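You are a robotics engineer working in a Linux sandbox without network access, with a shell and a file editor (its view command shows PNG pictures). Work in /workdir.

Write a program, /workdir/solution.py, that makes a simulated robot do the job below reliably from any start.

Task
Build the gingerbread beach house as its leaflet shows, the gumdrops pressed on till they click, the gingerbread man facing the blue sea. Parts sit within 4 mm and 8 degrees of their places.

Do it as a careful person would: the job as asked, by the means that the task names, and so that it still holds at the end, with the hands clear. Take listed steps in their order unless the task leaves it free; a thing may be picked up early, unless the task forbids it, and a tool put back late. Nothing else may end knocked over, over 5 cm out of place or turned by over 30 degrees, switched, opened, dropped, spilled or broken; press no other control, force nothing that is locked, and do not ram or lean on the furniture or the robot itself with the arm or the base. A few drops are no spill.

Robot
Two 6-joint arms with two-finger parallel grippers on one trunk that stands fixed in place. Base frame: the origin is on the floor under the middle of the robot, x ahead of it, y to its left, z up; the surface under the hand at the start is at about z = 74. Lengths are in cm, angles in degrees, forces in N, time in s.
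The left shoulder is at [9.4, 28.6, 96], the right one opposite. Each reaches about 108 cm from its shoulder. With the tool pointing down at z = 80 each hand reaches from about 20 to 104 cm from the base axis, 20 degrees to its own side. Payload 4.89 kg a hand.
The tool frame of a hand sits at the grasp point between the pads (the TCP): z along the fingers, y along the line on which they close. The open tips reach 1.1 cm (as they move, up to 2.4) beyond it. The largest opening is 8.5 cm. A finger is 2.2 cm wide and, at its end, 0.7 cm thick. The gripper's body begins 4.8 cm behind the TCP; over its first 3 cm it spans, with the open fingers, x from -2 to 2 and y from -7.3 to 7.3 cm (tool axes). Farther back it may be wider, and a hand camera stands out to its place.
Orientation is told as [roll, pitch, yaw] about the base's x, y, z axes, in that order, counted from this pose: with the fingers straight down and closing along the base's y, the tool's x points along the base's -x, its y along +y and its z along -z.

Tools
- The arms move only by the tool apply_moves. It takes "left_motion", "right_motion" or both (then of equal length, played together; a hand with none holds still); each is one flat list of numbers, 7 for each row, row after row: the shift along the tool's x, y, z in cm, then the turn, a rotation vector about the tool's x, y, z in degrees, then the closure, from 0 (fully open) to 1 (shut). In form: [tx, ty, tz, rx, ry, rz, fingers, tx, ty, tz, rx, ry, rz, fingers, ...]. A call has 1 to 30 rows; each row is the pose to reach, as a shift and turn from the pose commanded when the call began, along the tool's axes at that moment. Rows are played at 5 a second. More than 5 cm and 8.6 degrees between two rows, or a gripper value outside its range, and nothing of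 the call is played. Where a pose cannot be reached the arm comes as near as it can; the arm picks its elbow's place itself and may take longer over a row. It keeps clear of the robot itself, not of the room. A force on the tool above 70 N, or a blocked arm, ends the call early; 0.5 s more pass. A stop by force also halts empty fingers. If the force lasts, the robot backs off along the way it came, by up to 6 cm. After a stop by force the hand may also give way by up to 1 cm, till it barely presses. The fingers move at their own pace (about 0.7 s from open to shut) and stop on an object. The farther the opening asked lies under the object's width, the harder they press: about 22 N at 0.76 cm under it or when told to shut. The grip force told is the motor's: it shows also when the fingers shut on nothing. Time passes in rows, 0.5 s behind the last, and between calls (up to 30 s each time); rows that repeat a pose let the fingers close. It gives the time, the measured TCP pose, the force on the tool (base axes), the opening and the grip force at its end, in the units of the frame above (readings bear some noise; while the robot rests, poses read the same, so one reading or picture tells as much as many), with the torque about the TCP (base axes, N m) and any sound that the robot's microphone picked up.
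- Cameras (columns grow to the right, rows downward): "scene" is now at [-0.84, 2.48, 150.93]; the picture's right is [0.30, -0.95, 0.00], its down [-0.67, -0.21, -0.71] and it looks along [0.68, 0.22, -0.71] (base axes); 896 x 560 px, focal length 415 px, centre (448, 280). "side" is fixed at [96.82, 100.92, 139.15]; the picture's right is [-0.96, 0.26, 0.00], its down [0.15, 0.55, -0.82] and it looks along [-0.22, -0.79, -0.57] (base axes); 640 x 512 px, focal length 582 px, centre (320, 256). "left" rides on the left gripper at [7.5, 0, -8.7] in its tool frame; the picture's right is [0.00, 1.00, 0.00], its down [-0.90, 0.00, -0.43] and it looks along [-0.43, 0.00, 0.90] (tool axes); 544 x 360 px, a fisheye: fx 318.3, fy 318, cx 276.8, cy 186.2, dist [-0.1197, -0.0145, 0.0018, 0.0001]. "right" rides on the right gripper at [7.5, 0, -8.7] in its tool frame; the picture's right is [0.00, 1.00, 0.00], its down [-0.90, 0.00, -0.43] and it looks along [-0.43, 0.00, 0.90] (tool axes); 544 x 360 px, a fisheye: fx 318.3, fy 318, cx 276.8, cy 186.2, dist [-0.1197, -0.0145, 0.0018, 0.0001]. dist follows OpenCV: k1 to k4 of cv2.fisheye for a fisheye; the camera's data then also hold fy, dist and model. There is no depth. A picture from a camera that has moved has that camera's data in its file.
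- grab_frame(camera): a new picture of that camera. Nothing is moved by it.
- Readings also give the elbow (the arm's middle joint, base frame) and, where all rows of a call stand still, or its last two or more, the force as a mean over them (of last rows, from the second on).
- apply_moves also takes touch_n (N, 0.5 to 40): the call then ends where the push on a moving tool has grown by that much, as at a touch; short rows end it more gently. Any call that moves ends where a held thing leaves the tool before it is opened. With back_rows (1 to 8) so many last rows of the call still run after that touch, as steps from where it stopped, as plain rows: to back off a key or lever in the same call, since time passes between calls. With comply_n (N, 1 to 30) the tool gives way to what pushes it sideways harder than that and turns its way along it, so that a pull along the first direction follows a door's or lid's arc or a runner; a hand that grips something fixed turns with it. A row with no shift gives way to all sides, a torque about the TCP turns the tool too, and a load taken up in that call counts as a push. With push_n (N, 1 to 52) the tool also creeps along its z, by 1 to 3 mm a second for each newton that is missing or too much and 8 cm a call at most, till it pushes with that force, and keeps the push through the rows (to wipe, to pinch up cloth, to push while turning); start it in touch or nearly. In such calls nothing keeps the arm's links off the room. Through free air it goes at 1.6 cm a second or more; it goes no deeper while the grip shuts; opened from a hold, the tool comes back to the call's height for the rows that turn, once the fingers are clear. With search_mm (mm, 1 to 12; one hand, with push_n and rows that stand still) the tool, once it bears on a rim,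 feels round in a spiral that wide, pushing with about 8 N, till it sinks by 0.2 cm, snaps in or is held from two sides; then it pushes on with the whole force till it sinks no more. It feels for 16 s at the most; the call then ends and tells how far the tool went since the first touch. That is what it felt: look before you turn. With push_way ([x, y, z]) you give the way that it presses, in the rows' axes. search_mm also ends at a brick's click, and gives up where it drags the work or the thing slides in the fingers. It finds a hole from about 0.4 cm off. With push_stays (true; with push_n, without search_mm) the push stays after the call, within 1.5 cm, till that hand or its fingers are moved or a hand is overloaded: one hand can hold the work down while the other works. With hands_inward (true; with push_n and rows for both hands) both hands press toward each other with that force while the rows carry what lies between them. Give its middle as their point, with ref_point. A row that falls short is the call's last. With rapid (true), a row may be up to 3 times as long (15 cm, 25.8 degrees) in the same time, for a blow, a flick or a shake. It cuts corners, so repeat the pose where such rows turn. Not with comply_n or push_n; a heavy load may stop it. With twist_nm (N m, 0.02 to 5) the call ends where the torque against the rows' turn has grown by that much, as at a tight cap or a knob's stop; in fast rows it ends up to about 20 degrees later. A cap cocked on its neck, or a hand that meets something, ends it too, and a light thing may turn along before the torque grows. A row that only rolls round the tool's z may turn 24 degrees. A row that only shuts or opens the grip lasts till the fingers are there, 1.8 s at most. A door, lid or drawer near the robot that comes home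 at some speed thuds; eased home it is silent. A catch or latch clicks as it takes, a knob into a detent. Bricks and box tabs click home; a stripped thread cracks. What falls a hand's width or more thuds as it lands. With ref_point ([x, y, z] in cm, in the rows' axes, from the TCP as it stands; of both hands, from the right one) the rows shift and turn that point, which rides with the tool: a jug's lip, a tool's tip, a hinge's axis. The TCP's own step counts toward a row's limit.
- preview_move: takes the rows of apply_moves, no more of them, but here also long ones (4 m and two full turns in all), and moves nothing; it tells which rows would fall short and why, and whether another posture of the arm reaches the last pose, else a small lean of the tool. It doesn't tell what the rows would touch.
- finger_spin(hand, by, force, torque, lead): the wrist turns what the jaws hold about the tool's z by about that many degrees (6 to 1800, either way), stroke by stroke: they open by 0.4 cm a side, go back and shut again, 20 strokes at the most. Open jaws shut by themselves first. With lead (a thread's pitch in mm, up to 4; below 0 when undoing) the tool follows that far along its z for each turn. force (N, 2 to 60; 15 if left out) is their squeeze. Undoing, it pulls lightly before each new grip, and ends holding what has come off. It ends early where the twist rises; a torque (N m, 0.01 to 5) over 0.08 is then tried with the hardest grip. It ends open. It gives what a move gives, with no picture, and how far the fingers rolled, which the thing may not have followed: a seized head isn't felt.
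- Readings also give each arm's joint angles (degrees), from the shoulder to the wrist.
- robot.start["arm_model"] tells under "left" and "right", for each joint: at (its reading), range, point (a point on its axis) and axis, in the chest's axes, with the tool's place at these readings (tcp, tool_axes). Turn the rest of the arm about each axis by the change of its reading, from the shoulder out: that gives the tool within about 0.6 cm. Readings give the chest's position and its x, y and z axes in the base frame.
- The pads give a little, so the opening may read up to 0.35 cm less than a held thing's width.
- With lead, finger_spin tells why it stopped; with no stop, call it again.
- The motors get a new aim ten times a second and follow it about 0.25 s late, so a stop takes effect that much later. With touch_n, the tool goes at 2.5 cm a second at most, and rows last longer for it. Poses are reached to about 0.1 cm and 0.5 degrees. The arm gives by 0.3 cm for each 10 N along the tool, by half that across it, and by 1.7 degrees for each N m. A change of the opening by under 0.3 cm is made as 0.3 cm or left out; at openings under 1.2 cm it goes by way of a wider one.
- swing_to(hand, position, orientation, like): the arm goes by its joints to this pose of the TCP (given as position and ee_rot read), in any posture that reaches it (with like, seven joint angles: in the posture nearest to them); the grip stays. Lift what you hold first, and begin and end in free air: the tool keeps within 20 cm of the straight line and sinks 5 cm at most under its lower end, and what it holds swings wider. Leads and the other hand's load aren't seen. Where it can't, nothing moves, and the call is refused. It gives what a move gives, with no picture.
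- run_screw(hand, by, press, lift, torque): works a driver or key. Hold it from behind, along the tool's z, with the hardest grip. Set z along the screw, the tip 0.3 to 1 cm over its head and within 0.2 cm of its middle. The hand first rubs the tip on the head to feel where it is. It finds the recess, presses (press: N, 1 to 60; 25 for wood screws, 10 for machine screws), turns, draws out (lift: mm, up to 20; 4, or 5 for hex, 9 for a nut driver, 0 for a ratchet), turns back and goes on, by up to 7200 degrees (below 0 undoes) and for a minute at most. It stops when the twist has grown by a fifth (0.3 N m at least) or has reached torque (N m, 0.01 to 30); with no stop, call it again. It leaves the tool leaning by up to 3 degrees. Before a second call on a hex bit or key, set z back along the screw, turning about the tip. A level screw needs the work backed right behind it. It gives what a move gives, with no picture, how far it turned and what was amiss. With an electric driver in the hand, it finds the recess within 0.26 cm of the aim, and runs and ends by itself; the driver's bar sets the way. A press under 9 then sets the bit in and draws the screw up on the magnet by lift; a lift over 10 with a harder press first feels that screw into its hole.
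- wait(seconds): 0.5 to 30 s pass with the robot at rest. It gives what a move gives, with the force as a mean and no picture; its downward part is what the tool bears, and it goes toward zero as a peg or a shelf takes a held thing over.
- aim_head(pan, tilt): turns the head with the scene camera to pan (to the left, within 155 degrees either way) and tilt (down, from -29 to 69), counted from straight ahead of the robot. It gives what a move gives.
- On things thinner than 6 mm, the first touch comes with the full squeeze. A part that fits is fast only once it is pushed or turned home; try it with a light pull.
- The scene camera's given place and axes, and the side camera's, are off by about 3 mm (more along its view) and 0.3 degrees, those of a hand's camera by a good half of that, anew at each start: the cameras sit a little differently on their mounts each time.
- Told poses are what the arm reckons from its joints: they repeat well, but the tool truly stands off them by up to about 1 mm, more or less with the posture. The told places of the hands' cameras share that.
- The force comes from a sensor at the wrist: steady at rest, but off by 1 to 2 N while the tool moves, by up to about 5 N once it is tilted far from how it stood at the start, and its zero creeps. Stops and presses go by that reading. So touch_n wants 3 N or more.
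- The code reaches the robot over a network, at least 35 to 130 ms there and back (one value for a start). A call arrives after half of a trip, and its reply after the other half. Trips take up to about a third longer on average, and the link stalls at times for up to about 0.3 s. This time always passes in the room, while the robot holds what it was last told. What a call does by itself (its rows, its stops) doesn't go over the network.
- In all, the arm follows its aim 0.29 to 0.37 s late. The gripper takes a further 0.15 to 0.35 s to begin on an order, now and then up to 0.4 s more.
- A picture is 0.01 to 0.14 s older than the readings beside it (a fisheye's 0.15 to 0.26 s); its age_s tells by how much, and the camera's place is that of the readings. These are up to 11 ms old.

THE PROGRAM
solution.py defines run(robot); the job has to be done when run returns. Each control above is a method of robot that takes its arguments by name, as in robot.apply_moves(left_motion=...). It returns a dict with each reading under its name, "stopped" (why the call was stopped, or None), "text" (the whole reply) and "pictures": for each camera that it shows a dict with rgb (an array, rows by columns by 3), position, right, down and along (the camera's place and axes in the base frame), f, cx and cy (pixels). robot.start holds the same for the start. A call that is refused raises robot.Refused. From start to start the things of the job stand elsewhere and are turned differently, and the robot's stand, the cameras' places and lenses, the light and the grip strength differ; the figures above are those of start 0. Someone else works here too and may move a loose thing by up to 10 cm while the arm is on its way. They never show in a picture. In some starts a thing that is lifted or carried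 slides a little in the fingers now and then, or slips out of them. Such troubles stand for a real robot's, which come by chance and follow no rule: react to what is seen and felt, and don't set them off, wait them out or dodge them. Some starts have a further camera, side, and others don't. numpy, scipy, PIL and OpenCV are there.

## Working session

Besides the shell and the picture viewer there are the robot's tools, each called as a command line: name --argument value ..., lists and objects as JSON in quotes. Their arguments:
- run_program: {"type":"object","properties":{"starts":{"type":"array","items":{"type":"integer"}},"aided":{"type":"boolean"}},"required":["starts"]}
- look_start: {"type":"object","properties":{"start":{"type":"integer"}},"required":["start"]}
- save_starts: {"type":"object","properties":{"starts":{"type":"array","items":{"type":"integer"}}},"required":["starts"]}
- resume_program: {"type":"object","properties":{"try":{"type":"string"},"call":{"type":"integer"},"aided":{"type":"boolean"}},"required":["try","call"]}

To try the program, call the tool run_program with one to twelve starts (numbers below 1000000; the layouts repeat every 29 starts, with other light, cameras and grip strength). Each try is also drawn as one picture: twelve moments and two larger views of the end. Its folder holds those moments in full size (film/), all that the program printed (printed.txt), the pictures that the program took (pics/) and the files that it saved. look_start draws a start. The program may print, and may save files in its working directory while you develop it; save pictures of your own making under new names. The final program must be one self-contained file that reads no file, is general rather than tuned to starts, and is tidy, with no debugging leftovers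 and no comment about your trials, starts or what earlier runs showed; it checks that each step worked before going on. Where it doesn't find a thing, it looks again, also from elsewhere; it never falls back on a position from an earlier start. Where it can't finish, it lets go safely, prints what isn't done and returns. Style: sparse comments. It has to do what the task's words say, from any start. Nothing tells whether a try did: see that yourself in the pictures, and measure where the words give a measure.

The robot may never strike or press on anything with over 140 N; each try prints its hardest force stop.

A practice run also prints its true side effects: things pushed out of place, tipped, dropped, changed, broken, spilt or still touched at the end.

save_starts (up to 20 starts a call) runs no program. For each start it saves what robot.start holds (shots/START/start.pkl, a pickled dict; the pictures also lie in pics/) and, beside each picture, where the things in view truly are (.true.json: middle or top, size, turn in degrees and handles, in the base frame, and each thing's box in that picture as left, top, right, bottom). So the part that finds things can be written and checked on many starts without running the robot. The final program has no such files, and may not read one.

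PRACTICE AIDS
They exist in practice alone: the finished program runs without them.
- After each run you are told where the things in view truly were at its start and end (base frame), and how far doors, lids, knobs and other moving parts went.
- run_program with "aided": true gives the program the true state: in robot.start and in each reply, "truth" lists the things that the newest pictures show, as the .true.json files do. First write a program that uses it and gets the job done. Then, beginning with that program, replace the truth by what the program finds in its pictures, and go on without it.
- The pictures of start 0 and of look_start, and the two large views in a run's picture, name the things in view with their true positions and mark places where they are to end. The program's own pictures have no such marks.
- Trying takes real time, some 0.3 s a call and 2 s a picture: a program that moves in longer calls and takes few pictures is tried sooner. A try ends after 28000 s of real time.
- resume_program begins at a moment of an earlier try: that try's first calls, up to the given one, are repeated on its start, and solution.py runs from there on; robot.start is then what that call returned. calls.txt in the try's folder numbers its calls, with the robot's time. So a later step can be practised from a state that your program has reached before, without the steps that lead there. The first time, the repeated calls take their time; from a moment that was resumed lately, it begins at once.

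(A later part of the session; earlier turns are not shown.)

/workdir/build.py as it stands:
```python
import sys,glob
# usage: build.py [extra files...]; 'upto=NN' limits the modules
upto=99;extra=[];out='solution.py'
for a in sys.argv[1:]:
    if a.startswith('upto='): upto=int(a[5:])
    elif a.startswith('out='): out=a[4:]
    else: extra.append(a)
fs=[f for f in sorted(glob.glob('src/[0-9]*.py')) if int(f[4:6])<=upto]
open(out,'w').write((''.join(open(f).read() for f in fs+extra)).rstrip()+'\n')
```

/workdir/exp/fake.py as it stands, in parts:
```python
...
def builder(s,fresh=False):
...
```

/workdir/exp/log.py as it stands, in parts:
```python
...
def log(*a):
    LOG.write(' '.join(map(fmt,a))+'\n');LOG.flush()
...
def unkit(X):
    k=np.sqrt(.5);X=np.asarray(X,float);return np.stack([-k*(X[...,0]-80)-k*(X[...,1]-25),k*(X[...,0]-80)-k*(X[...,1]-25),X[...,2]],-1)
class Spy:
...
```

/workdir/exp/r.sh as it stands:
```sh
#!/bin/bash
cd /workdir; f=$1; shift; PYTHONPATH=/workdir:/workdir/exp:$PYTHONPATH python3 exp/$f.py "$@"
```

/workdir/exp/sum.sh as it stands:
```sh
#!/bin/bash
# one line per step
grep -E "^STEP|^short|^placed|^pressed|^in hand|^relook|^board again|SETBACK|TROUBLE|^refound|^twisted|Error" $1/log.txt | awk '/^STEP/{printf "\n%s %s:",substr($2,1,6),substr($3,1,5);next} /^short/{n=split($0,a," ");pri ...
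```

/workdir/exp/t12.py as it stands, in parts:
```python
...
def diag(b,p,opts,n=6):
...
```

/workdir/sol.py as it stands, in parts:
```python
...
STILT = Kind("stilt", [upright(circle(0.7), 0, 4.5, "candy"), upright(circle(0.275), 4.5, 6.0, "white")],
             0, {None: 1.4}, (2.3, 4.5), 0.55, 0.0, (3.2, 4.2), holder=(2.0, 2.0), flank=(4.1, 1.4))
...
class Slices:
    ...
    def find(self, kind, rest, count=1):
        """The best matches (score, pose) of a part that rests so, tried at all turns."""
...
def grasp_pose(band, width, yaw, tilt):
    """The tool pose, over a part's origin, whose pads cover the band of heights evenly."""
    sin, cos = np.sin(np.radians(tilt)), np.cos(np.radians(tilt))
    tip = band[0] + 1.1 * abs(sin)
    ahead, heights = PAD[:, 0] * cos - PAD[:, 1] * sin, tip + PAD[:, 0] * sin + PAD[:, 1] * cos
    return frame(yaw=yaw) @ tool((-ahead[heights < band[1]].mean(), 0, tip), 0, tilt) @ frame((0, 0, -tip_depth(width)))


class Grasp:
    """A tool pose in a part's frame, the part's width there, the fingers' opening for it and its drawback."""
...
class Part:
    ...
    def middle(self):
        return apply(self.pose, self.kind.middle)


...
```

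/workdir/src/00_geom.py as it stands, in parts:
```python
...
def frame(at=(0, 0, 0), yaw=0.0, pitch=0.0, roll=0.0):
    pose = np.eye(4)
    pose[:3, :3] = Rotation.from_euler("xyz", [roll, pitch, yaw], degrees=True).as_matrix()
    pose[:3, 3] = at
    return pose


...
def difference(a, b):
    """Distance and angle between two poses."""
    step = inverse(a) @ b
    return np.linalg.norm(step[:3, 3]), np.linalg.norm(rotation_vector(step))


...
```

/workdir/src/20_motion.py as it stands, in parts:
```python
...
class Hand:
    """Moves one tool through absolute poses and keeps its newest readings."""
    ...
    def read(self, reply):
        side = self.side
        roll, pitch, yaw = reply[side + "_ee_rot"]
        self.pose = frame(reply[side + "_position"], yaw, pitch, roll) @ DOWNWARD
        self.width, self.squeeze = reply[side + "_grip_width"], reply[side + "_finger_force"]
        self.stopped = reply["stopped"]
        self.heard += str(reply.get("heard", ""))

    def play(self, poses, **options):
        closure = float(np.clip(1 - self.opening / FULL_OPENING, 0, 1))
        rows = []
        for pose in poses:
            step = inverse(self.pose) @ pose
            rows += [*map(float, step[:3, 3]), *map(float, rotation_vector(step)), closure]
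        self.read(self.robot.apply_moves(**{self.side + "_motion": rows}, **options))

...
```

run_program --starts '[186,194,175,182,183,187,188,190]' --aided true

```text
start 186: the program ran to its end; ended at 556 s after 267 calls; force stops 0; side effects: none; picture: runs/016_start186/film.png
truly, at the start (base frame, cm): candy stilt middle [59.9, 22.8, 77.9], turned -135.0 degrees; candy stilt middle [56.5, 19.4, 77.9], turned -135.0 degrees; candy stilt middle [53.1, 16.1, 77.9], turned -135.0 degrees; candy stilt middle [49.7, 12.7, 77.9], turned -135.0 degrees; gingerbread deck middle [110.1, 36.6, 76.0], turned 44.0 degrees; gingerbread gable middle [100.5, 44.5, 79.8], turned -135.0 degrees; gingerbread wall middle [94.0, 51.0, 77.6], turned -135.0 degrees; gingerbread roof middle [76.0, 45.3, 75.8], turned -45.0 degrees; gingerbread gable middle [97.2, 47.7, 79.8], turned -135.0 degrees; gingerbread wall middle [90.7, 54.2, 77.6], turned -135.0 degrees; gingerbread roof middle [75.4, 33.8, 75.8], turned -135.0 degrees; ridge candy middle [87.1, 45.5, 76.2], turned -135.0 degrees; palm trunk middle [61.3, 3.0, 81.6], turned -135.0 degrees; palm top middle [71.1, 3.7, 75.6], turned -70.0 degrees; cookie surfboard middle [62.6, 15.9, 78.6], turned -135.0 degrees; gingerbread man middle [56.4, 9.8, 78.3], turned -135.0 degrees
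truly, at the end (base frame, cm): candy stilt middle [83.3, 21.5, 78.3], turned -120.0 degrees; candy stilt middle [91.3, 29.6, 78.3], turned -135.0 degrees; candy stilt middle [89.7, 15.1, 78.3], turned -135.0 degrees; candy stilt middle [97.7, 23.2, 78.3], turned -120.0 degrees; gingerbread deck middle [108.8, 35.9, 76.0], turned 45.0 degrees; gingerbread gable middle [100.5, 44.5, 79.8], turned -135.0 degrees; gingerbread wall middle [94.0, 51.0, 77.6], turned -135.0 degrees; gingerbread roof middle [76.0, 45.3, 75.7], turned -45.0 degrees; gingerbread gable middle [97.2, 47.7, 79.8], turned -135.0 degrees; gingerbread wall middle [90.7, 54.2, 77.6], turned -135.0 degrees; gingerbread roof middle [75.4, 33.8, 75.8], turned -135.0 degrees; ridge candy middle [87.1, 45.5, 76.2], turned -135.0 degrees; palm trunk middle [61.3, 3.0, 81.6], turned -135.0 degrees; palm top middle [71.1, 3.7, 75.6], turned -70.0 degrees; cookie surfboard middle [62.6, 15.9, 78.6], turned -135.0 degrees; gingerbread man middle [56.4, 9.8, 78.3], turned -135.0 degrees
Stopped: the deck would not go into its place.
Not done: deck, green gumdrop, red gumdrop, green gumdrop, red gumdrop, gable, gable, wall, wall, roof, roof, ridge, palm trunk, palm top, gingerbread man, surfboard.

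start 194: the program ran to its end; ended at 805 s after 471 calls; force stops 0; side effects: none; picture: runs/016_start194/film.png
truly, at the start (base frame, cm): candy stilt middle [59.9, 22.8, 77.9], turned -135.0 degrees; candy stilt middle [56.5, 19.4, 77.9], turned -135.0 degrees; candy stilt middle [53.1, 16.1, 77.9], turned -135.0 degrees; candy stilt middle [49.7, 12.7, 77.9], turned -135.0 degrees; gingerbread deck middle [107.7, 36.0, 76.0], turned -136.0 degrees; gingerbread gable middle [100.5, 44.5, 79.8], turned -135.0 degrees; gingerbread wall middle [94.0, 51.0, 77.6], turned -135.0 degrees; gingerbread roof middle [80.2, 42.7, 75.8], turned 61.0 degrees; gingerbread gable middle [97.2, 47.7, 79.8], turned -135.0 degrees; gingerbread wall middle [90.7, 54.2, 77.6], turned -135.0 degrees; gingerbread roof middle [73.3, 33.4, 75.8], turned 46.0 degrees; ridge candy middle [87.1, 45.5, 76.2], turned -135.0 degrees; palm trunk middle [61.3, 3.0, 81.6], turned -135.0 degrees; palm top middle [70.9, 1.3, 75.6], turned -17.0 degrees; cookie surfboard middle [62.6, 15.9, 78.6], turned -135.0 degrees; gingerbread man middle [56.4, 9.8, 78.3], turned -135.0 degrees
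truly, at the end (base frame, cm): candy stilt middle [83.3, 21.5, 78.3], turned -121.0 degrees; candy stilt middle [91.4, 29.5, 78.3], turned -136.0 degrees; candy stilt middle [89.7, 15.1, 78.3], turned -135.0 degrees; candy stilt middle [97.8, 23.2, 78.3], turned -121.0 degrees; gingerbread deck middle [90.5, 22.4, 80.8], turned -135.0 degrees; gingerbread gable middle [88.5, 24.3, 84.2], turned -135.0 degrees; gingerbread wall middle [88.3, 20.1, 83.1], turned 136.0 degrees; gingerbread roof middle [88.3, 20.1, 88.0], turned 46.0 degrees; gingerbread gable middle [92.5, 20.4, 84.2], turned -135.0 degrees; gingerbread wall middle [92.8, 24.7, 83.1], turned 136.0 degrees; gingerbread roof middle [92.7, 24.6, 88.0], turned 46.0 degrees; ridge candy middle [90.5, 22.3, 89.5], turned -134.0 degrees; palm trunk middle [83.5, 11.6, 82.0], turned -120.0 degrees; palm top middle [83.5, 11.6, 88.2], turned 17.0 degrees; cookie surfboard middle [79.0, 20.4, 79.0], turned -135.0 degrees; gingerbread man middle [77.9, 15.9, 78.6], turned -135.0 degrees
The beach house is built.

start 175: the program ran to its end; ended at 760 s after 455 calls; force stops 0; side effects: none; picture: runs/016_start175/film.png
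truly, at the start (base frame, cm): candy stilt middle [59.9, 22.8, 77.9], turned -135.0 degrees; candy stilt middle [56.5, 19.4, 77.9], turned -135.0 degrees; candy stilt middle [53.1, 16.1, 77.9], turned -135.0 degrees; candy stilt middle [49.7, 12.7, 77.9], turned -135.0 degrees; gingerbread deck middle [106.3, 36.5, 76.0], turned -135.0 degrees; gingerbread gable middle [100.5, 44.5, 79.8], turned -135.0 degrees; gingerbread wall middle [94.0, 51.0, 77.6], turned -135.0 degrees; gingerbread roof middle [81.9, 40.3, 75.8], turned -135.0 degrees; gingerbread gable middle [97.2, 47.7, 79.8], turned -135.0 degrees; gingerbread wall middle [90.7, 54.2, 77.6], turned -135.0 degrees; gingerbread roof middle [70.8, 35.7, 75.8], turned 46.0 degrees; ridge candy middle [87.1, 45.5, 76.2], turned -135.0 degrees; palm trunk middle [61.3, 3.0, 81.6], turned -135.0 degrees; palm top middle [64.6, 8.6, 75.6], turned -64.0 degrees; cookie surfboard middle [62.6, 15.9, 78.6], turned -135.0 degrees; gingerbread man middle [56.4, 9.8, 78.3], turned -135.0 degrees
truly, at the end (base frame, cm): candy stilt middle [83.3, 21.5, 78.3], turned -120.0 degrees; candy stilt middle [91.4, 29.5, 78.3], turned -135.0 degrees; candy stilt middle [89.7, 15.1, 78.3], turned -135.0 degrees; candy stilt middle [97.8, 23.2, 78.3], turned -124.0 degrees; gingerbread deck middle [90.5, 22.4, 80.8], turned -135.0 degrees; gingerbread gable middle [88.5, 24.3, 84.2], turned -135.0 degrees; gingerbread wall middle [88.2, 20.0, 83.1], turned 135.0 degrees; gingerbread roof middle [92.7, 24.5, 88.0], turned -135.0 degrees; gingerbread gable middle [92.5, 20.3, 84.2], turned -134.0 degrees; gingerbread wall middle [92.7, 24.5, 83.1], turned 135.0 degrees; gingerbread roof middle [88.3, 20.1, 88.0], turned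 45.0 degrees; ridge candy middle [90.5, 22.3, 89.5], turned -135.0 degrees; palm trunk middle [83.5, 11.6, 82.0], turned -120.0 degrees; palm top middle [83.4, 11.6, 88.2], turned -45.0 degrees; cookie surfboard middle [78.9, 20.3, 79.0], turned -135.0 degrees; gingerbread man middle [77.9, 15.9, 78.6], turned -136.0 degrees
The beach house is built.

start 182: the program ran to its end; ended at 647 s after 340 calls; force stops 0; side effects: none; picture: runs/016_start182/film.png
truly, at the start (base frame, cm): candy stilt middle [59.9, 22.8, 77.9], turned -135.0 degrees; candy stilt middle [56.5, 19.4, 77.9], turned -135.0 degrees; candy stilt middle [53.1, 16.1, 77.9], turned -135.0 degrees; candy stilt middle [49.7, 12.7, 77.9], turned -135.0 degrees; gingerbread deck middle [108.3, 34.5, 76.0], turned 74.0 degrees; gingerbread gable middle [100.5, 44.5, 79.8], turned -135.0 degrees; gingerbread wall middle [94.0, 51.0, 77.6], turned -135.0 degrees; gingerbread roof middle [81.9, 40.3, 75.8], turned -135.0 degrees; gingerbread gable middle [97.2, 47.7, 79.8], turned -135.0 degrees; gingerbread wall middle [90.7, 54.2, 77.6], turned -135.0 degrees; gingerbread roof middle [73.2, 30.1, 75.8], turned 122.0 degrees; ridge candy middle [87.1, 45.5, 76.2], turned -135.0 degrees; palm trunk middle [61.3, 3.0, 81.6], turned -135.0 degrees; palm top middle [66.8, -0.8, 75.6], turned 7.0 degrees; cookie surfboard middle [62.6, 15.9, 78.6], turned -135.0 degrees; gingerbread man middle [56.4, 9.8, 78.3], turned -135.0 degrees
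truly, at the end (base frame, cm): candy stilt middle [83.3, 21.5, 78.3], turned -119.0 degrees; candy stilt middle [91.4, 29.5, 78.3], turned -136.0 degrees; candy stilt middle [89.7, 15.1, 78.3], turned -135.0 degrees; candy stilt middle [97.7, 23.2, 78.3], turned -119.0 degrees; gingerbread deck middle [90.6, 22.4, 80.8], turned 45.0 degrees; gingerbread gable middle [100.5, 44.5, 79.8], turned -135.0 degrees; gingerbread wall middle [94.0, 51.0, 77.6], turned -135.0 degrees; gingerbread roof middle [81.9, 40.3, 75.8], turned -135.0 degrees; gingerbread gable middle [97.2, 47.7, 79.8], turned -135.0 degrees; gingerbread wall middle [90.7, 54.2, 77.6], turned -135.0 degrees; gingerbread roof middle [73.2, 30.1, 75.8], turned 122.0 degrees; ridge candy middle [87.1, 45.5, 76.2], turned -135.0 degrees; palm trunk middle [61.3, 3.0, 81.6], turned -135.0 degrees; palm top middle [66.8, -0.8, 75.6], turned 7.0 degrees; cookie surfboard middle [62.6, 15.9, 78.6], turned -135.0 degrees; gingerbread man middle [56.4, 9.8, 78.3], turned -135.0 degrees
Trying again: the red gumdrop is not where it was.
Trying again: the red gumdrop is not where it was.
Trying again: the red gumdrop is not where it was.
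Trying again: the red gumdrop is not where it was.
Trying again: the red gumdrop is not where it was.
Trying again: the red gumdrop is not where it was.
Trying again: the red gumdrop is not where it was.
Trying again: the red gumdrop is not where it was.
Stopped: the red gumdrop would not go into its place.
Not done: red gumdrop, gable, gable, wall, wall, roof, roof, ridge, palm trunk, palm top, gingerbread man, surfboard.

start 183: the program ran to its end; ended at 902 s after 518 calls; force stops 0; side effects: none; picture: runs/016_start183/film.png
truly, at the start (base frame, cm): candy stilt middle [59.9, 22.8, 77.9], turned -135.0 degrees; candy stilt middle [56.5, 19.4, 77.9], turned -135.0 degrees; candy stilt middle [53.1, 16.1, 77.9], turned -135.0 degrees; candy stilt middle [49.7, 12.7, 77.9], turned -135.0 degrees; gingerbread deck middle [106.3, 36.5, 76.0], turned -135.0 degrees; gingerbread gable middle [100.5, 44.5, 79.8], turned -135.0 degrees; gingerbread wall middle [94.0, 51.0, 77.6], turned -135.0 degrees; gingerbread roof middle [83.3, 40.3, 75.8], turned 32.0 degrees; gingerbread gable middle [97.2, 47.7, 79.8], turned -135.0 degrees; gingerbread wall middle [90.7, 54.2, 77.6], turned -135.0 degrees; gingerbread roof middle [75.4, 33.8, 75.8], turned -135.0 degrees; ridge candy middle [87.1, 45.5, 76.2], turned -135.0 degrees; palm trunk middle [61.3, 3.0, 81.6], turned -135.0 degrees; palm top middle [67.2, 0.9, 75.6], turned 58.0 degrees; cookie surfboard middle [62.6, 15.9, 78.6], turned -135.0 degrees; gingerbread man middle [56.4, 9.8, 78.3], turned -135.0 degrees
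truly, at the end (base frame, cm): candy stilt middle [83.3, 21.4, 78.3], turned -120.0 degrees; candy stilt middle [91.3, 29.6, 78.3], turned -135.0 degrees; candy stilt middle [89.7, 15.1, 78.3], turned -149.0 degrees; candy stilt middle [97.8, 23.2, 78.3], turned -121.0 degrees; gingerbread deck middle [90.5, 22.3, 80.8], turned -134.0 degrees; gingerbread gable middle [88.6, 24.2, 84.2], turned -135.0 degrees; gingerbread wall middle [88.4, 19.9, 83.1], turned 136.0 degrees; gingerbread roof middle [88.4, 20.1, 88.0], turned 46.0 degrees; gingerbread gable middle [92.6, 20.3, 84.2], turned -135.0 degrees; gingerbread wall middle [92.9, 24.5, 83.1], turned 135.0 degrees; gingerbread roof middle [92.8, 24.5, 88.0], turned -134.0 degrees; ridge candy middle [90.6, 22.3, 89.5], turned -134.0 degrees; palm trunk middle [83.4, 11.6, 82.0], turned -119.0 degrees; palm top middle [83.4, 11.6, 88.2], turned 75.0 degrees; cookie surfboard middle [79.0, 20.3, 79.0], turned -135.0 degrees; gingerbread man middle [77.9, 15.9, 78.6], turned -135.0 degrees
Trying again: the green gumdrop is not where it was.
Trying again: the green gumdrop is not where it was.
Trying again: the green gumdrop is not where it was.
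The beach house is built.

start 187: the program ran to its end; ended at 507 s after 257 calls; force stops 0; side effects: none; picture: runs/016_start187/film.png
truly, at the start (base frame, cm): candy stilt middle [59.9, 22.8, 77.9], turned -135.0 degrees; candy stilt middle [56.5, 19.4, 77.9], turned -135.0 degrees; candy stilt middle [53.1, 16.1, 77.9], turned -135.0 degrees; candy stilt middle [49.7, 12.7, 77.9], turned -135.0 degrees; gingerbread deck middle [107.7, 31.9, 76.0], turned -125.0 degrees; gingerbread gable middle [100.5, 44.5, 79.8], turned -135.0 degrees; gingerbread wall middle [94.0, 51.0, 77.6], turned -135.0 degrees; gingerbread roof middle [79.1, 42.6, 75.8], turned -132.0 degrees; gingerbread gable middle [97.2, 47.7, 79.8], turned -135.0 degrees; gingerbread wall middle [90.7, 54.2, 77.6], turned -135.0 degrees; gingerbread roof middle [75.4, 33.8, 75.8], turned -135.0 degrees; ridge candy middle [87.1, 45.5, 76.2], turned -135.0 degrees; palm trunk middle [61.3, 3.0, 81.6], turned -135.0 degrees; palm top middle [73.0, 2.6, 75.6], turned -89.0 degrees; cookie surfboard middle [62.6, 15.9, 78.6], turned -135.0 degrees; gingerbread man middle [56.4, 9.8, 78.3], turned -135.0 degrees
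truly, at the end (base frame, cm): candy stilt middle [83.3, 21.5, 78.3], turned -122.0 degrees; candy stilt middle [91.3, 29.6, 78.3], turned -137.0 degrees; candy stilt middle [89.6, 15.1, 78.3], turned -136.0 degrees; candy stilt middle [97.7, 23.2, 78.3], turned -120.0 degrees; gingerbread deck middle [90.4, 22.4, 80.8], turned -135.0 degrees; gingerbread gable middle [100.5, 44.5, 79.8], turned -135.0 degrees; gingerbread wall middle [94.0, 51.0, 77.6], turned -135.0 degrees; gingerbread roof middle [79.1, 42.6, 75.8], turned -132.0 degrees; gingerbread gable middle [97.2, 47.7, 79.8], turned -135.0 degrees; gingerbread wall middle [90.7, 54.2, 77.6], turned -135.0 degrees; gingerbread roof middle [75.4, 33.8, 75.8], turned -135.0 degrees; ridge candy middle [87.1, 45.5, 76.2], turned -135.0 degrees; palm trunk middle [61.3, 3.0, 81.6], turned -135.0 degrees; palm top middle [73.0, 2.6, 75.6], turned -89.0 degrees; cookie surfboard middle [62.6, 15.9, 78.6], turned -135.0 degrees; gingerbread man middle [56.4, 9.8, 78.3], turned -135.0 degrees
Trying again: the stilt did not go into its place.
Stopped: the red gumdrop cannot be gripped where it lies.
Not done: red gumdrop, gable, gable, wall, wall, roof, roof, ridge, palm trunk, palm top, gingerbread man, surfboard.

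start 188: the program ran to its end; ended at 759 s after 453 calls; force stops 0; side effects: none; picture: runs/016_start188/film.png
truly, at the start (base frame, cm): candy stilt middle [59.9, 22.8, 77.9], turned -135.0 degrees; candy stilt middle [56.5, 19.4, 77.9], turned -135.0 degrees; candy stilt middle [53.1, 16.1, 77.9], turned -135.0 degrees; candy stilt middle [49.7, 12.7, 77.9], turned -135.0 degrees; gingerbread deck middle [106.2, 33.9, 76.0], turned -138.0 degrees; gingerbread gable middle [100.5, 44.5, 79.8], turned -135.0 degrees; gingerbread wall middle [94.0, 51.0, 77.6], turned -135.0 degrees; gingerbread roof middle [81.9, 40.3, 75.8], turned -135.0 degrees; gingerbread gable middle [97.2, 47.7, 79.8], turned -135.0 degrees; gingerbread wall middle [90.7, 54.2, 77.6], turned -135.0 degrees; gingerbread roof middle [73.3, 36.8, 75.8], turned 37.0 degrees; ridge candy middle [87.1, 45.5, 76.2], turned -135.0 degrees; palm trunk middle [61.3, 3.0, 81.6], turned -135.0 degrees; palm top middle [69.8, 3.6, 75.6], turned 24.0 degrees; cookie surfboard middle [62.6, 15.9, 78.6], turned -135.0 degrees; gingerbread man middle [56.4, 9.8, 78.3], turned -135.0 degrees
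truly, at the end (base frame, cm): candy stilt middle [83.3, 21.5, 78.3], turned -121.0 degrees; candy stilt middle [91.4, 29.5, 78.3], turned -135.0 degrees; candy stilt middle [89.7, 15.1, 78.3], turned -135.0 degrees; candy stilt middle [97.8, 23.2, 78.3], turned -120.0 degrees; gingerbread deck middle [90.5, 22.3, 80.8], turned -135.0 degrees; gingerbread gable middle [88.6, 24.2, 84.2], turned -134.0 degrees; gingerbread wall middle [88.4, 20.0, 83.1], turned 135.0 degrees; gingerbread roof middle [88.4, 20.1, 88.0], turned -134.0 degrees; gingerbread gable middle [92.6, 20.2, 84.3], turned -135.0 degrees; gingerbread wall middle [92.9, 24.5, 83.1], turned 135.0 degrees; gingerbread roof middle [92.8, 24.5, 88.0], turned 46.0 degrees; ridge candy middle [90.5, 22.3, 89.5], turned -134.0 degrees; palm trunk middle [83.4, 11.6, 82.0], turned -122.0 degrees; palm top middle [83.4, 11.5, 88.2], turned 9.0 degrees; cookie surfboard middle [78.9, 20.4, 79.0], turned -135.0 degrees; gingerbread man middle [77.9, 16.0, 78.6], turned -135.0 degrees
The beach house is built.

start 190: the program ran to its end; ended at 811 s after 467 calls; force stops 0; side effects: none; picture: runs/016_start190/film.png
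truly, at the start (base frame, cm): candy stilt middle [59.9, 22.8, 77.9], turned -135.0 degrees; candy stilt middle [56.5, 19.4, 77.9], turned -135.0 degrees; candy stilt middle [53.1, 16.1, 77.9], turned -135.0 degrees; candy stilt middle [49.7, 12.7, 77.9], turned -135.0 degrees; gingerbread deck middle [106.2, 35.1, 76.0], turned -172.0 degrees; gingerbread gable middle [100.5, 44.5, 79.8], turned -135.0 degrees; gingerbread wall middle [94.0, 51.0, 77.6], turned -135.0 degrees; gingerbread roof middle [81.9, 40.3, 75.8], turned -135.0 degrees; gingerbread gable middle [97.2, 47.7, 79.8], turned -135.0 degrees; gingerbread wall middle [90.7, 54.2, 77.6], turned -135.0 degrees; gingerbread roof middle [75.4, 33.8, 75.8], turned -135.0 degrees; ridge candy middle [87.1, 45.5, 76.2], turned -135.0 degrees; palm trunk middle [61.3, 3.0, 81.6], turned -135.0 degrees; palm top middle [78.3, 3.2, 75.6], turned -160.0 degrees; cookie surfboard middle [62.6, 15.9, 78.6], turned -135.0 degrees; gingerbread man middle [56.4, 9.8, 78.3], turned -135.0 degrees
truly, at the end (base frame, cm): candy stilt middle [83.3, 21.5, 78.3], turned -121.0 degrees; candy stilt middle [91.4, 29.5, 78.3], turned -134.0 degrees; candy stilt middle [89.7, 15.1, 78.3], turned -138.0 degrees; candy stilt middle [97.7, 23.2, 78.3], turned -120.0 degrees; gingerbread deck middle [90.4, 22.2, 80.8], turned -135.0 degrees; gingerbread gable middle [88.4, 24.2, 84.2], turned -135.0 degrees; gingerbread wall middle [88.2, 19.9, 83.1], turned 135.0 degrees; gingerbread roof middle [88.3, 20.0, 88.0], turned -134.0 degrees; gingerbread gable middle [92.5, 20.2, 84.2], turned -135.0 degrees; gingerbread wall middle [92.7, 24.4, 83.1], turned 135.0 degrees; gingerbread roof middle [92.7, 24.4, 88.0], turned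 -134.0 degrees; ridge candy middle [90.5, 22.2, 89.5], turned -134.0 degrees; palm trunk middle [83.5, 11.5, 82.0], turned -121.0 degrees; palm top middle [83.5, 11.6, 88.2], turned -166.0 degrees; cookie surfboard middle [62.6, 15.9, 78.6], turned -135.0 degrees; gingerbread man middle [75.0, 13.1, 77.3], turned 45.0 degrees
Trying again: the palm top is not where it was.
Trying again: the gingerbread man does not sit in its place.
Stopped: the gingerbread man cannot be gripped where it lies.
Not done: gingerbread man, surfboard.
```

```bash
cd /workdir; awk '/^STEP drag/{p++} p==1' runs/016_start186/log.txt | grep -v "END\|pic" | cut -c1-170 | head -22; exp/sum.sh runs/016_start186 | tail -8 | cut -c1-200; echo 194;  exp/sum.sh runs/016_start194 | grep -A1 drag | cut -c1-200;grep -h " p4" runs/016_start194/log.txt; echo 182; exp/sum.sh runs/016_start182 | tail -9 | head -4| cut -c1-200; echo 183; exp/sum.sh runs/016_start183 | grep -A1 SETB | cut -c1-200;echo 187; exp/sum.sh runs/016_start187 | cut -c1-200; grep "found.*gum" runs/016_start187/log.txt;  echo 190; exp/sum.sh runs/016_start190 | tail -4| cut -c1-300
```

```text
STEP drag deck -2.22 [-24.87,10.18,78.14] [15.0,-20.0,0.0] [-4.4,-0.94,0.0]
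  #130 t238/455 8  [-27.1,2.23,88.63] F [0.4,0.0,0.0] w 3.49 0.1   
  #132 t240/458 5  [-23.05,9.23,83.8] F [0.1,-0.3,-0.3] w 3.49 0.1   
relook 0.7 0.72 0.61 [-0.01,0.0,-0.01] [0.03,-0.04,0.04]
  #134 t242/461 5  [-24.88,10.16,79.3] F [-0.3,-0.7,-0.1] w 0.0 21.7   
  #135 t244/467 9 t3 [-24.86,10.14,78.2] F [0.2,-0.4,1.0] w 0.0 17.4 TOUCH8  
  #136 t248/487 15 p4 [-21.11,7.69,77.95] F [0.4,-0.3,-0.1] w 0.0 22.2   
  #137 t250/489 3  [-21.08,7.69,80.92] F [0.0,-0.5,-0.4] w 0.0 21.6   
  #138 t252/491 10  [-13.11,10.22,89.67] F [-0.4,-0.2,0.4] w 8.5 0.1   
  #140 t255/495 11  [-19.37,6.97,91.33] F [-0.3,-0.7,-0.1] w 8.5 0.2   
  #142 t258/498 7  [-21.58,4.1,91.81] F [-0.3,-0.7,0.0] w 8.5 0.0   
  #144 t261/501 11  [-27.44,-0.94,89.62] F [0.0,-0.8,-0.2] w 8.5 0.0   
  #146 t264/504 12  [-20.73,7.25,92.94] F [0.1,0.2,0.6] w 8.5 0.1   
sightings deck [(0.24, 0.63), (0.19, 0.63), (0.18, 0.63), (0.0, 0.09), (0.0, 0.12), (0.0, 0.1), (0.0, 0.07), (0.0, 0.08)]
refound deck 0.63 [-28.85,12.71,76.07] 44.05 0.01

drag deck: R0.7/0.72/0.61 | refound deck 0.63 [-28.85,12.71,76.07] 44.05 0.01
drag deck: R0.69/0.72/0.63 | refound deck 0.61 [-28.79,12.67,76.08] 44.27 0.02
drag deck: R0.7/0.71/0.61 | refound deck 0.63 [-28.69,12.63,76.07] 44.71 0.01
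drag deck: R0.68/0.72/0.63 | refound deck 0.64 [-28.6,12.6,76.08] 45.03 0.02
drag deck: R0.69/0.7/0.64 | refound deck 0.62 [-28.45,12.58,76.08] 45.08 0.0
drag deck: R0.7/0.73/0.62 | refound deck 0.63 [-28.32,12.6,76.07] 45.04 0.01
drag deck: R0.73/0.72/0.63 | refound deck 0.63 [-28.21,12.6,76.06] 45.05 0.01
drag deck: R0.72/0.7/0.63 | TROUBLE the deck would not go into its place
194
drag deck: R0.69/0.77/0.63 | refound deck 0.67 [-24.57,10.04,76.08] 43.8 0.02
deck 3.88: R0.82/0.92/0.67 H0.86[-0.03,0.01,0.14][-0.16,0.09,0.08] s0.05 P0.72[-0.01,0.0,0.01]
  #143 t257/487 15 p4 [-19.24,6.55,78.15] F [1.4,1.2,3.7] w 0.0 19.1   
182
green gumdr: R0.62/0.68/0.84 s0.57 s0.04 p-0.01snap
red gumdr: R0.58/0.22/0.63 | SETBACK the red gumdrop is not where it was | refound red gumdrop 0.86 [26.46,-2.54,75.77] 0.01 0.0
red gumdr: R0.39/0.21/0.86 | SETBACK the red gumdrop is not where it was | refound red gumdrop 0.87 [26.44,-2.54,75.73] -0.02 0.0
red gumdr: R0.43/0.25/0.87 | SETBACK the red gumdrop is not where it was | refound red gumdrop 0.88 [26.45,-2.53,75.74] -0.07 0.0
183
green gumdr: R0.54/0.16/0.56 | SETBACK the green gumdrop is not where it was | refound green gumdrop 0.81 [26.19,-2.62,75.65] 0.0 0.0
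green gumdr: R0.41/0.13/0.81 | SETBACK the green gumdrop is not where it was | refound green gumdrop 0.8 [26.18,-2.62,75.67] 0.13 0.0
green gumdr: R0.4/0.13/0.8 | SETBACK the green gumdrop is not where it was | refound green gumdrop 0.8 [26.15,-2.61,75.67] 0.0 0.0
green gumdr: R0.82/0.79/0.8 s0.21 p0.06snap
187

stilt 0.48: R0.93/0.93/0.81 s-0.15 P0.89[0.06,0.03,-0.08]
stilt 0.05: R0.93/0.92/0.84 s0.85 s0.9 s0.86 s0.87 s0.9 s0.86 s0.87 s1.07 s0.95 s0.86 s0.9 s0.97 s0.9 s0.87 s0.89 s1.08 s1.06 | SETBACK the stilt did not go into its place s-0.03
stilt 0.05: R0.92/0.94/0.84 s-0.08 P0.87[-0.03,-0.05,-0.08]
stilt 0.03: R0.9/0.92/0.84 s-0.13 P0.85[0.05,0.01,-0.03]
stilt 0.07: R0.92/0.9/0.86 s-0.14 P0.87[0.04,0.02,-0.15]
deck 4.54: R0.86/0.93/0.62 H0.81[-0.09,-0.02,0.06][-0.01,-0.09,-0.01] s1.5 p-0.06 P0.75[0.01,-0.04,0.03]
green gumdr: R0.92/0.91/0.81 s0.17 p0.03snap
red gumdr: R0.93/0.94/0.71 s0.14 p-0.01snap
green gumdr: R0.76/0.75/0.8 s0.11 p0.02snap | TROUBLE the red gumdrop cannot be gripped where it lies
found red gumdrop 0.77 [28.96,-2.93,74.93] -134.81 0.0
found red gumdrop 0.71 [29.35,6.98,74.91] -135.14 0.0
found green gumdrop 0.81 [7.59,-13.43,74.9] -135.02 0.0
found green gumdrop 0.8 [34.73,-16.66,74.87] -118.84 86.15
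190
palm trunk: R0.76/0.76/0.72 s-0.03 P0.76[0.01,0.08,-0.11]
palm top: R0.32/0.0/0.6 | SETBACK the palm top is not where it was | refound palm top 0.69 [15.87,6.72,75.67] 21.14 0.0
palm top: R0.7/0.68/0.69 H0.67[-0.07,0.0,0.11][0.02,0.37,0.17] s-0.08 | twisted 0.53 0.94 P0.72[-0.03,-0.01,0.02]
ginger man: R0.83/0.89/0.68 s0.62 s0.62 s0.62 p-0.53 P0.1[0.44,-0.25,-0.09] P0.2[0.55,-0.06,-0.45] | refound gingerbread man 0.53 [-8.38,5.94,80.27] 114.71 83.63 | SETBACK the gingerbread man does not sit in its place | TROUBLE the gingerbread man cannot be gripped where it lies
```

```bash
cd /workdir && awk '/^STEP stilt/{p++} p==2' runs/016_start187/log.txt | grep -v "END\|pic\|^short" | cut -c1-150 | sed -n '7,17p'; echo; awk '/^STEP ginger/{p++} p==1' runs/016_start190/log.txt | grep -v "END\|pic" | cut -c1-150 | sed -n '1p;7,24p'; grep "END ginger.*man" runs/016_start190/log.txt
```

```text
at grasp [-0.05,-0.03,0.0]
  #82 t158/327 3  [20.48,-12.61,79.54] F [-0.1,0.6,-0.1] w 1.4 14.9   
  #83 t160/331 7  [20.53,-12.64,84.92] F [0.2,-0.1,-0.6] w 1.4 14.7   held [0.04,0.09,1.62] y-135 t0
  #84 t164/335 13  [-11.24,4.92,85.99] F [1.0,0.3,-0.3] w 1.4 15.2   held [0.03,0.04,1.69] y-135 t0
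board again 0.94 [0.03,-0.01,0.0]
  #86 t166/340 8 t6 [-11.24,4.92,82.49] F [0.4,0.2,0.6] w 1.4 15.0   held [0.03,0.04,1.69] y-135 t0
  #87 t168/341 4 t4 [-11.31,4.88,81.54] F [-0.2,0.7,0.0] w 1.4 15.4   held [0.06,0.06,1.64] y-135 t0
  #88 t170/345 11 t4 [-11.29,4.96,80.91] F [0.0,0.9,1.2] w 1.4 14.9 TOUCH8  held [0.1,0.04,1.61] y-135 t0
  #89 t172/350 12 t4 [-11.34,4.98,80.96] F [-0.5,0.0,0.3] w 1.4 14.7 TOUCH8  held [0.05,0.01,1.66] y-135 t0
  #90 t175/355 12 t4 [-11.26,4.84,80.92] F [1.7,-0.5,0.7] w 1.4 15.1 TOUCH8  held [0.09,0.07,1.62] y-135 t0
  #91 t177/361 12 t4 [-11.38,4.91,80.93] F [0.2,-0.2,-0.3] w 1.4 15.5 TOUCH9  held [0.11,0.02,1.63] y-135 t0

STEP gingerbread man 10.02 [27.41,-5.88,76.08] [-134.62,56.0,-0.01] [-135.19,56.07,0.01] 0.0
at grasp [-0.01,-0.06,0.09]
  #430 t744/1261 3  [28.12,-5.88,81.43] F [-0.6,-2.8,1.2] w 0.41 39.4   
  #431 t746/1265 6  [31.06,-5.88,85.03] F [-0.3,-2.5,1.2] w 0.41 39.6   held [-2.24,-0.06,2.29] y0 t0
  #432 t748/1269 9  [11.41,4.94,85.84] F [-0.6,-3.2,1.9] w 0.41 39.5   held [-2.24,0.01,2.47] y0 t3
board again 0.25 [0.0,-0.02,0.0]
  #434 t750/1273 7 t6 [8.57,4.91,84.04] F [0.0,-2.4,2.0] w 0.41 39.4   held [-2.29,-0.03,2.41] y0 t3
  #435 t752/1275 4 t4 [8.51,4.84,83.08] F [-0.1,-2.8,1.1] w 0.41 39.4   held [-2.23,-0.04,2.38] y0 t3
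  #436 t754/1280 9 t4 [8.64,4.96,82.53] F [-2.8,-3.8,1.4] w 0.41 39.5 TOUCH7  held [-2.27,-0.01,2.41] y0 t2
short (0, 0) 0.62 [-0.03,-0.11]
  #437 t756/1285 11 t4 [8.61,4.86,82.81] F [0.6,-2.9,1.1] w 0.41 39.3 TOUCH7  held [-2.26,0.0,2.41] y0 t3
short (0.13, 0) 0.62 [-0.08,-0.02]
  #438 t758/1290 11 t4 [8.39,4.89,82.92] F [0.2,-3.0,2.8] w 0.41 39.4 TOUCH6  held [-2.25,0.06,2.42] y0 t3
short (-0.13, 0) 0.62 [0.09,0.12]
  #439 t759/1296 3  [8.38,4.89,82.93] F [0.0,-3.1,2.2] w 1.8 0.2   
  #440 t761/1300 7  [12.59,4.85,85.7] F [-0.2,-3.2,1.4] w 1.8 0.0   
  #441 t766/1305 18  [7.84,4.93,86.41] F [0.0,0.9,0.5] w 0.0 34.5   
  #442 t769/1308 11 t4 [7.84,4.99,84.02] F [0.4,1.5,1.2] w 0.0 34.4   
pressed -0.53 
END gingerbread man [17.5,-4.44,77.3] 45.0 125
```

```bash
cd /workdir && cat > exp/t18.py <<'E'
from t12 import *
b=builder(187);b.parts=[p for p in b.parts if p.kind is not STILT]
p=[p for p in b.parts if 'red' in p.kind.name and abs(unkit(p.middle())[1]+2.9)<1][0]
opts=[Grasp(frame(yaw=yaw)@frame((a,0,0))@grasp_pose(p.kind.band,1.75,0,t),1.75,.65) for yaw in np.arange(0,360,5.) for t in range(-56,57,3) for a in (0,-.5,.5)]
diag(b,p,opts,10)
E
exp/r.sh t18; python3 - <<'E'
import cv2
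a=cv2.imread('/workdir/start0/pics/000_side.png');print(a.shape)
E
ls runs/016_start190/film | head -20
```

```text
icing [0.35,0.0]
red gumdrop [29.  -2.9 75.8] own reachT reachP roll floor ground wrist lean room
   0.07 [-45.0, -10.0, -0.0] 1.75 [0.3, 33.8, 33.9, 14.4, 0.4, 3.3, 15.7, 5.8, 0.1] 6
   0.04 [-50.0, -10.0, -0.0] 1.75 [0.3, 33.7, 33.8, 13.9, 0.4, 3.3, 15.8, 5.8, 0.0] 6
   -0.01 [-60.0, -13.0, -0.0] 1.75 [0.3, 34.7, 34.7, 12.8, 0.4, 3.3, 15.3, 5.7, -0.0] 4
   -0.02 [-65.0, -13.0, -0.0] 1.75 [0.3, 34.5, 34.5, 12.3, 0.4, 3.3, 15.5, 5.7, -0.0] 4
   -0.03 [-135.0, 50.0, 0.0] 1.75 [0.3, 30.4, 30.3, 7.2, 0.4, 1.8, 8.1, 2.4, -0.0] 0
   -0.03 [-135.0, 47.0, 0.0] 1.75 [0.3, 30.6, 30.5, 7.1, 0.4, 2.0, 9.0, 2.8, -0.0] 0
   -0.03 [-135.0, 44.0, 0.0] 1.75 [0.3, 30.7, 30.7, 7.0, 0.4, 2.2, 9.9, 3.2, -0.0] 0
   -0.03 [45.0, -43.0, -0.0] 1.75 [0.3, 30.7, 30.7, 8.6, 0.4, 1.0, 10.2, 3.3, -0.0] 0
   -0.03 [45.0, -46.0, -0.0] 1.75 [0.3, 30.6, 30.6, 8.6, 0.4, 0.3, 9.3, 2.9, -0.0] 0
   -0.03 [-135.0, 41.0, 0.0] 1.75 [0.3, 30.8, 30.8, 6.9, 0.4, 2.3, 10.8, 3.5, -0.0] 0
(512, 640, 3)
00_0s.png
01_20s.png
02_59s.png
03_113s.png
04_168s.png
05_210s.png
06_292s.png
07_363s.png
08_500s.png
09_620s.png
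10_811s.png
11_811s.png
```

```bash
cd /workdir && grep -n "^88\b\|^ *88[ :.]" runs/016_start187/calls.txt | cut -c1-200; sed -n '87,89p' runs/016_start187/calls.txt | cut -c1-200; cat > exp/e1.py <<'E'
def run(robot):
    robot=Spy(robot);h=Hand(robot,'left');h.opening=0.85 if h.width>1 else 0.15;log.watch='stilt' if h.width>1 else 'man'
    p=h.pose.copy()
    for k in range(2):
        h.opening=h.opening
        o=robot.apply_moves(left_motion=[0,0,0,0,0,0,1-h.opening/8.5]*3,push_n=8,search_mm=4,push_way=[float(x) for x in -h.pose[2,:3]]);h.read(o)
        print(o['text'][:o['text'].find('left_')][:400] or o['text'][-400:]);print(o['stopped'],(h.pose-p)[:3,3].round(2),o['clock'],[k for k in o if 'left' not in k and 'right' not in k])
E
python3 build.py upto=50 exp/log.py exp/e1.py
```

```text
88:88 170.1 s apply_moves
87 167.9 s apply_moves
88 170.1 s apply_moves
89 172.3 s apply_moves
```

resume_program --try "016_start187" --call 88 --aided true

```text
start 187: the program ran to its end; ended at 194 s after 2 calls; force stops 0; side effects: gb stilt is still touched; picture: runs/017_start187/film.png
truly, at the start (base frame, cm): candy stilt middle [59.9, 22.8, 77.9], turned -135.0 degrees; candy stilt middle [56.5, 19.4, 77.9], turned -135.0 degrees; candy stilt middle [53.1, 16.1, 77.9], turned -135.0 degrees; candy stilt middle [49.7, 12.7, 77.9], turned -135.0 degrees; gingerbread deck middle [107.7, 31.9, 76.0], turned -125.0 degrees; gingerbread gable middle [100.5, 44.5, 79.8], turned -135.0 degrees; gingerbread wall middle [94.0, 51.0, 77.6], turned -135.0 degrees; gingerbread roof middle [79.1, 42.6, 75.8], turned -132.0 degrees; gingerbread gable middle [97.2, 47.7, 79.8], turned -135.0 degrees; gingerbread wall middle [90.7, 54.2,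 77.6], turned -135.0 degrees; gingerbread roof middle [75.4, 33.8, 75.8], turned -135.0 degrees; ridge candy middle [87.1, 45.5, 76.2], turned -135.0 degrees; palm trunk middle [61.3, 3.0, 81.6], turned -135.0 degrees; palm top middle [73.0, 2.6, 75.6], turned -89.0 degrees; cookie surfboard middle [62.6, 15.9, 78.6], turned -135.0 degrees; gingerbread man middle [56.4, 9.8, 78.3], turned -135.0 degrees
truly, at the end (base frame, cm): candy stilt middle [59.9, 22.8, 77.9], turned -135.0 degrees; candy stilt middle [91.4, 29.5, 78.3], turned -124.0 degrees; candy stilt middle [53.1, 16.0, 77.9], turned -135.0 degrees; candy stilt middle [97.7, 23.1, 78.3], turned -120.0 degrees; gingerbread deck middle [107.7, 31.9, 76.0], turned -125.0 degrees; gingerbread gable middle [100.5, 44.5, 79.8], turned -135.0 degrees; gingerbread wall middle [94.0, 51.0, 77.6], turned -135.0 degrees; gingerbread roof middle [79.1, 42.6, 75.8], turned -132.0 degrees; gingerbread gable middle [97.2, 47.7, 79.8], turned -135.0 degrees; gingerbread wall middle [90.7, 54.2, 77.6], turned -135.0 degrees; gingerbread roof middle [75.4, 33.8, 75.8], turned -135.0 degrees; ridge candy middle [87.1, 45.5, 76.2], turned -135.0 degrees; palm trunk middle [61.3, 3.0, 81.6], turned -135.0 degrees; palm top middle [73.0, 2.6, 75.6], turned -89.0 degrees; cookie surfboard middle [62.6, 15.9, 78.6], turned -135.0 degrees; gingerbread man middle [56.4, 9.8, 78.3], turned -135.0 degrees
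clock: 188.1

None [-0.17 -0.08 -1.29] 188.1 ['stopped', 'text', 'clock', 'chest position', 'chest axes', 'head pan, tilt', 'truth', 'pictures']
clock: 194.2

stopped in row 3 (left hand): it sank and bears again, or is held from two sides; the commanded pose is now the measured one [ 0.18 -0.02 -1.5 ] 194.2 ['stopped', 'text', 'clock', 'chest position', 'chest axes', 'head pan, tilt', 'truth', 'pictures']
```

```bash
cd /workdir && cat > exp/e1.py <<'E'
def run(robot):
    robot=Spy(robot);h=Hand(robot,'left');h.opening=0.85 if h.width>1 else 0.15;log.watch='stilt' if h.width>1 else 'man'
    p=h.pose.copy();way=[float(x) for x in -h.pose[2,:3]]
    for k in range(3):
        h.play([h.pose]*4,push_n=6,push_way=way,comply_n=1.5)
        print(h.stopped,(h.pose-p)[:3,3].round(2),difference(h.pose,p)[1].round(2))
E
python3 build.py upto=50 exp/log.py exp/e1.py
```

```text
(no output)
```

resume_program --try "016_start187" --call 88 --aided true

```text
start 187: the program ran to its end; ended at 175 s after 3 calls; force stops 0; side effects: gb stilt is still touched; picture: runs/018_start187/film.png
truly, at the start (base frame, cm): candy stilt middle [59.9, 22.8, 77.9], turned -135.0 degrees; candy stilt middle [56.5, 19.4, 77.9], turned -135.0 degrees; candy stilt middle [53.1, 16.1, 77.9], turned -135.0 degrees; candy stilt middle [49.7, 12.7, 77.9], turned -135.0 degrees; gingerbread deck middle [107.7, 31.9, 76.0], turned -125.0 degrees; gingerbread gable middle [100.5, 44.5, 79.8], turned -135.0 degrees; gingerbread wall middle [94.0, 51.0, 77.6], turned -135.0 degrees; gingerbread roof middle [79.1, 42.6, 75.8], turned -132.0 degrees; gingerbread gable middle [97.2, 47.7, 79.8], turned -135.0 degrees; gingerbread wall middle [90.7, 54.2, 77.6],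 turned -135.0 degrees; gingerbread roof middle [75.4, 33.8, 75.8], turned -135.0 degrees; ridge candy middle [87.1, 45.5, 76.2], turned -135.0 degrees; palm trunk middle [61.3, 3.0, 81.6], turned -135.0 degrees; palm top middle [73.0, 2.6, 75.6], turned -89.0 degrees; cookie surfboard middle [62.6, 15.9, 78.6], turned -135.0 degrees; gingerbread man middle [56.4, 9.8, 78.3], turned -135.0 degrees
truly, at the end (base frame, cm): candy stilt middle [59.9, 22.8, 77.9], turned -135.0 degrees; candy stilt middle [91.4, 29.5, 78.3], turned -135.0 degrees; candy stilt middle [53.1, 16.1, 77.9], turned -135.0 degrees; candy stilt middle [97.7, 23.2, 78.3], turned -120.0 degrees; gingerbread deck middle [107.7, 31.9, 76.0], turned -125.0 degrees; gingerbread gable middle [100.5, 44.5, 79.8], turned -135.0 degrees; gingerbread wall middle [94.0, 51.0, 77.6], turned -135.0 degrees; gingerbread roof middle [79.1, 42.6, 75.8], turned -132.0 degrees; gingerbread gable middle [97.2, 47.7, 79.8], turned -135.0 degrees; gingerbread wall middle [90.7, 54.2, 77.6], turned -135.0 degrees; gingerbread roof middle [75.4, 33.8, 75.8], turned -135.0 degrees; ridge candy middle [87.1, 45.5, 76.2], turned -135.0 degrees; palm trunk middle [61.3, 3.0, 81.6], turned -135.0 degrees; palm top middle [73.0, 2.6, 75.6], turned -89.0 degrees; cookie surfboard middle [62.6, 15.9, 78.6], turned -135.0 degrees; gingerbread man middle [56.4, 9.8, 78.3], turned -135.0 degrees
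None [ 0.01 -0.01 -0.95] 0.0
None [ 0.01 -0.01 -0.95] 0.1
None [ 0.02 -0.02 -0.95] 0.1
```

```bash
cd /workdir && cat runs/017_start187/log.txt runs/018_start187/log.txt | cut -c1-220
```

```text
  #1 t188/49 3 p8s4 [-11.11,4.86,79.62] F [-0.1,0.9,7.4] w 1.36 14.5   held [0.19,0.08,1.32] y-124 t5
  #2 t194/67 3 p8s4 [-11.4,5.06,79.41] F [0.9,-0.5,7.9] w 1.36 15.4 stopped in row 3 (left hand): it sank and bears again, or is held from two sides; the comm  held [0.23,0.02,1.11] y-124 t3
  #1 t172/2 4 p6c1.5 [-11.29,4.94,79.96] F [0.3,0.4,0.4] w 1.4 15.2   held [0.08,0.02,1.66] y-135 t0
  #2 t173/6 4 p6c1.5 [-11.29,4.94,79.96] F [-0.5,0.2,5.1] w 1.4 15.7   held [0.08,0.01,1.66] y-135 t0
  #3 t175/10 4 p6c1.5 [-11.29,4.95,79.96] F [-0.6,0.2,5.9] w 1.4 14.8   held [0.09,0.02,1.66] y-135 t0
```

resume_program --try "016_start190" --call 436 --aided true

```text
start 190: the program ran to its end; ended at 758 s after 3 calls; force stops 0; side effects: gb man is still touched; picture: runs/019_start190/film.png
truly, at the start (base frame, cm): candy stilt middle [59.9, 22.8, 77.9], turned -135.0 degrees; candy stilt middle [56.5, 19.4, 77.9], turned -135.0 degrees; candy stilt middle [53.1, 16.1, 77.9], turned -135.0 degrees; candy stilt middle [49.7, 12.7, 77.9], turned -135.0 degrees; gingerbread deck middle [106.2, 35.1, 76.0], turned -172.0 degrees; gingerbread gable middle [100.5, 44.5, 79.8], turned -135.0 degrees; gingerbread wall middle [94.0, 51.0, 77.6], turned -135.0 degrees; gingerbread roof middle [81.9, 40.3, 75.8], turned -135.0 degrees; gingerbread gable middle [97.2, 47.7, 79.8], turned -135.0 degrees; gingerbread wall middle [90.7, 54.2, 77.6], turned -135.0 degrees; gingerbread roof middle [75.4, 33.8, 75.8], turned -135.0 degrees; ridge candy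 middle [87.1, 45.5, 76.2], turned -135.0 degrees; palm trunk middle [61.3, 3.0, 81.6], turned -135.0 degrees; palm top middle [78.3, 3.2, 75.6], turned -160.0 degrees; cookie surfboard middle [62.6, 15.9, 78.6], turned -135.0 degrees; gingerbread man middle [56.4, 9.8, 78.3], turned -135.0 degrees
truly, at the end (base frame, cm): candy stilt middle [83.3, 21.5, 78.3], turned -121.0 degrees; candy stilt middle [91.4, 29.5, 78.3], turned -134.0 degrees; candy stilt middle [89.7, 15.1, 78.3], turned -138.0 degrees; candy stilt middle [97.7, 23.2, 78.3], turned -120.0 degrees; gingerbread deck middle [90.4, 22.2, 80.8], turned -135.0 degrees; gingerbread gable middle [88.4, 24.2, 84.2], turned -135.0 degrees; gingerbread wall middle [88.2, 19.9, 83.1], turned 135.0 degrees; gingerbread roof middle [88.3, 20.0, 88.0], turned -134.0 degrees; gingerbread gable middle [92.5, 20.2, 84.2], turned -135.0 degrees; gingerbread wall middle [92.7, 24.4, 83.1], turned 135.0 degrees; gingerbread roof middle [92.7, 24.4, 88.0], turned -134.0 degrees; ridge candy middle [90.5, 22.2, 89.5], turned -134.0 degrees; palm trunk middle [83.5, 11.5, 82.0], turned -121.0 degrees; palm top middle [83.5, 11.6, 88.2], turned -166.0 degrees; cookie surfboard middle [62.6, 15.9, 78.6], turned -135.0 degrees; gingerbread man middle [77.9, 15.9, 78.7], turned -135.0 degrees
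None [-0.07  0.03 -0.35] 0.31
None [-0.06  0.01 -0.55] 0.2
None [-0.06  0.   -0.55] 0.32
```

```bash
cd /workdir && cat runs/019_start190/log.txt | cut -c1-220
```

```text
  #1 t755/4 4 p6c1.5 [8.68,4.9,82.17] F [-0.8,-4.0,2.0] w 0.41 39.5   held [-2.33,-0.02,2.39] y0 t3
  #2 t757/9 4 p6c1.5 [8.68,4.92,81.97] F [-1.1,-2.8,3.4] w 0.41 39.4   held [-2.28,0.03,2.46] y0 t3
  #3 t758/14 4 p6c1.5 [8.69,4.93,81.97] F [-1.2,-2.4,6.2] w 0.41 39.4   held [-2.28,0.02,2.46] y0 t3
```

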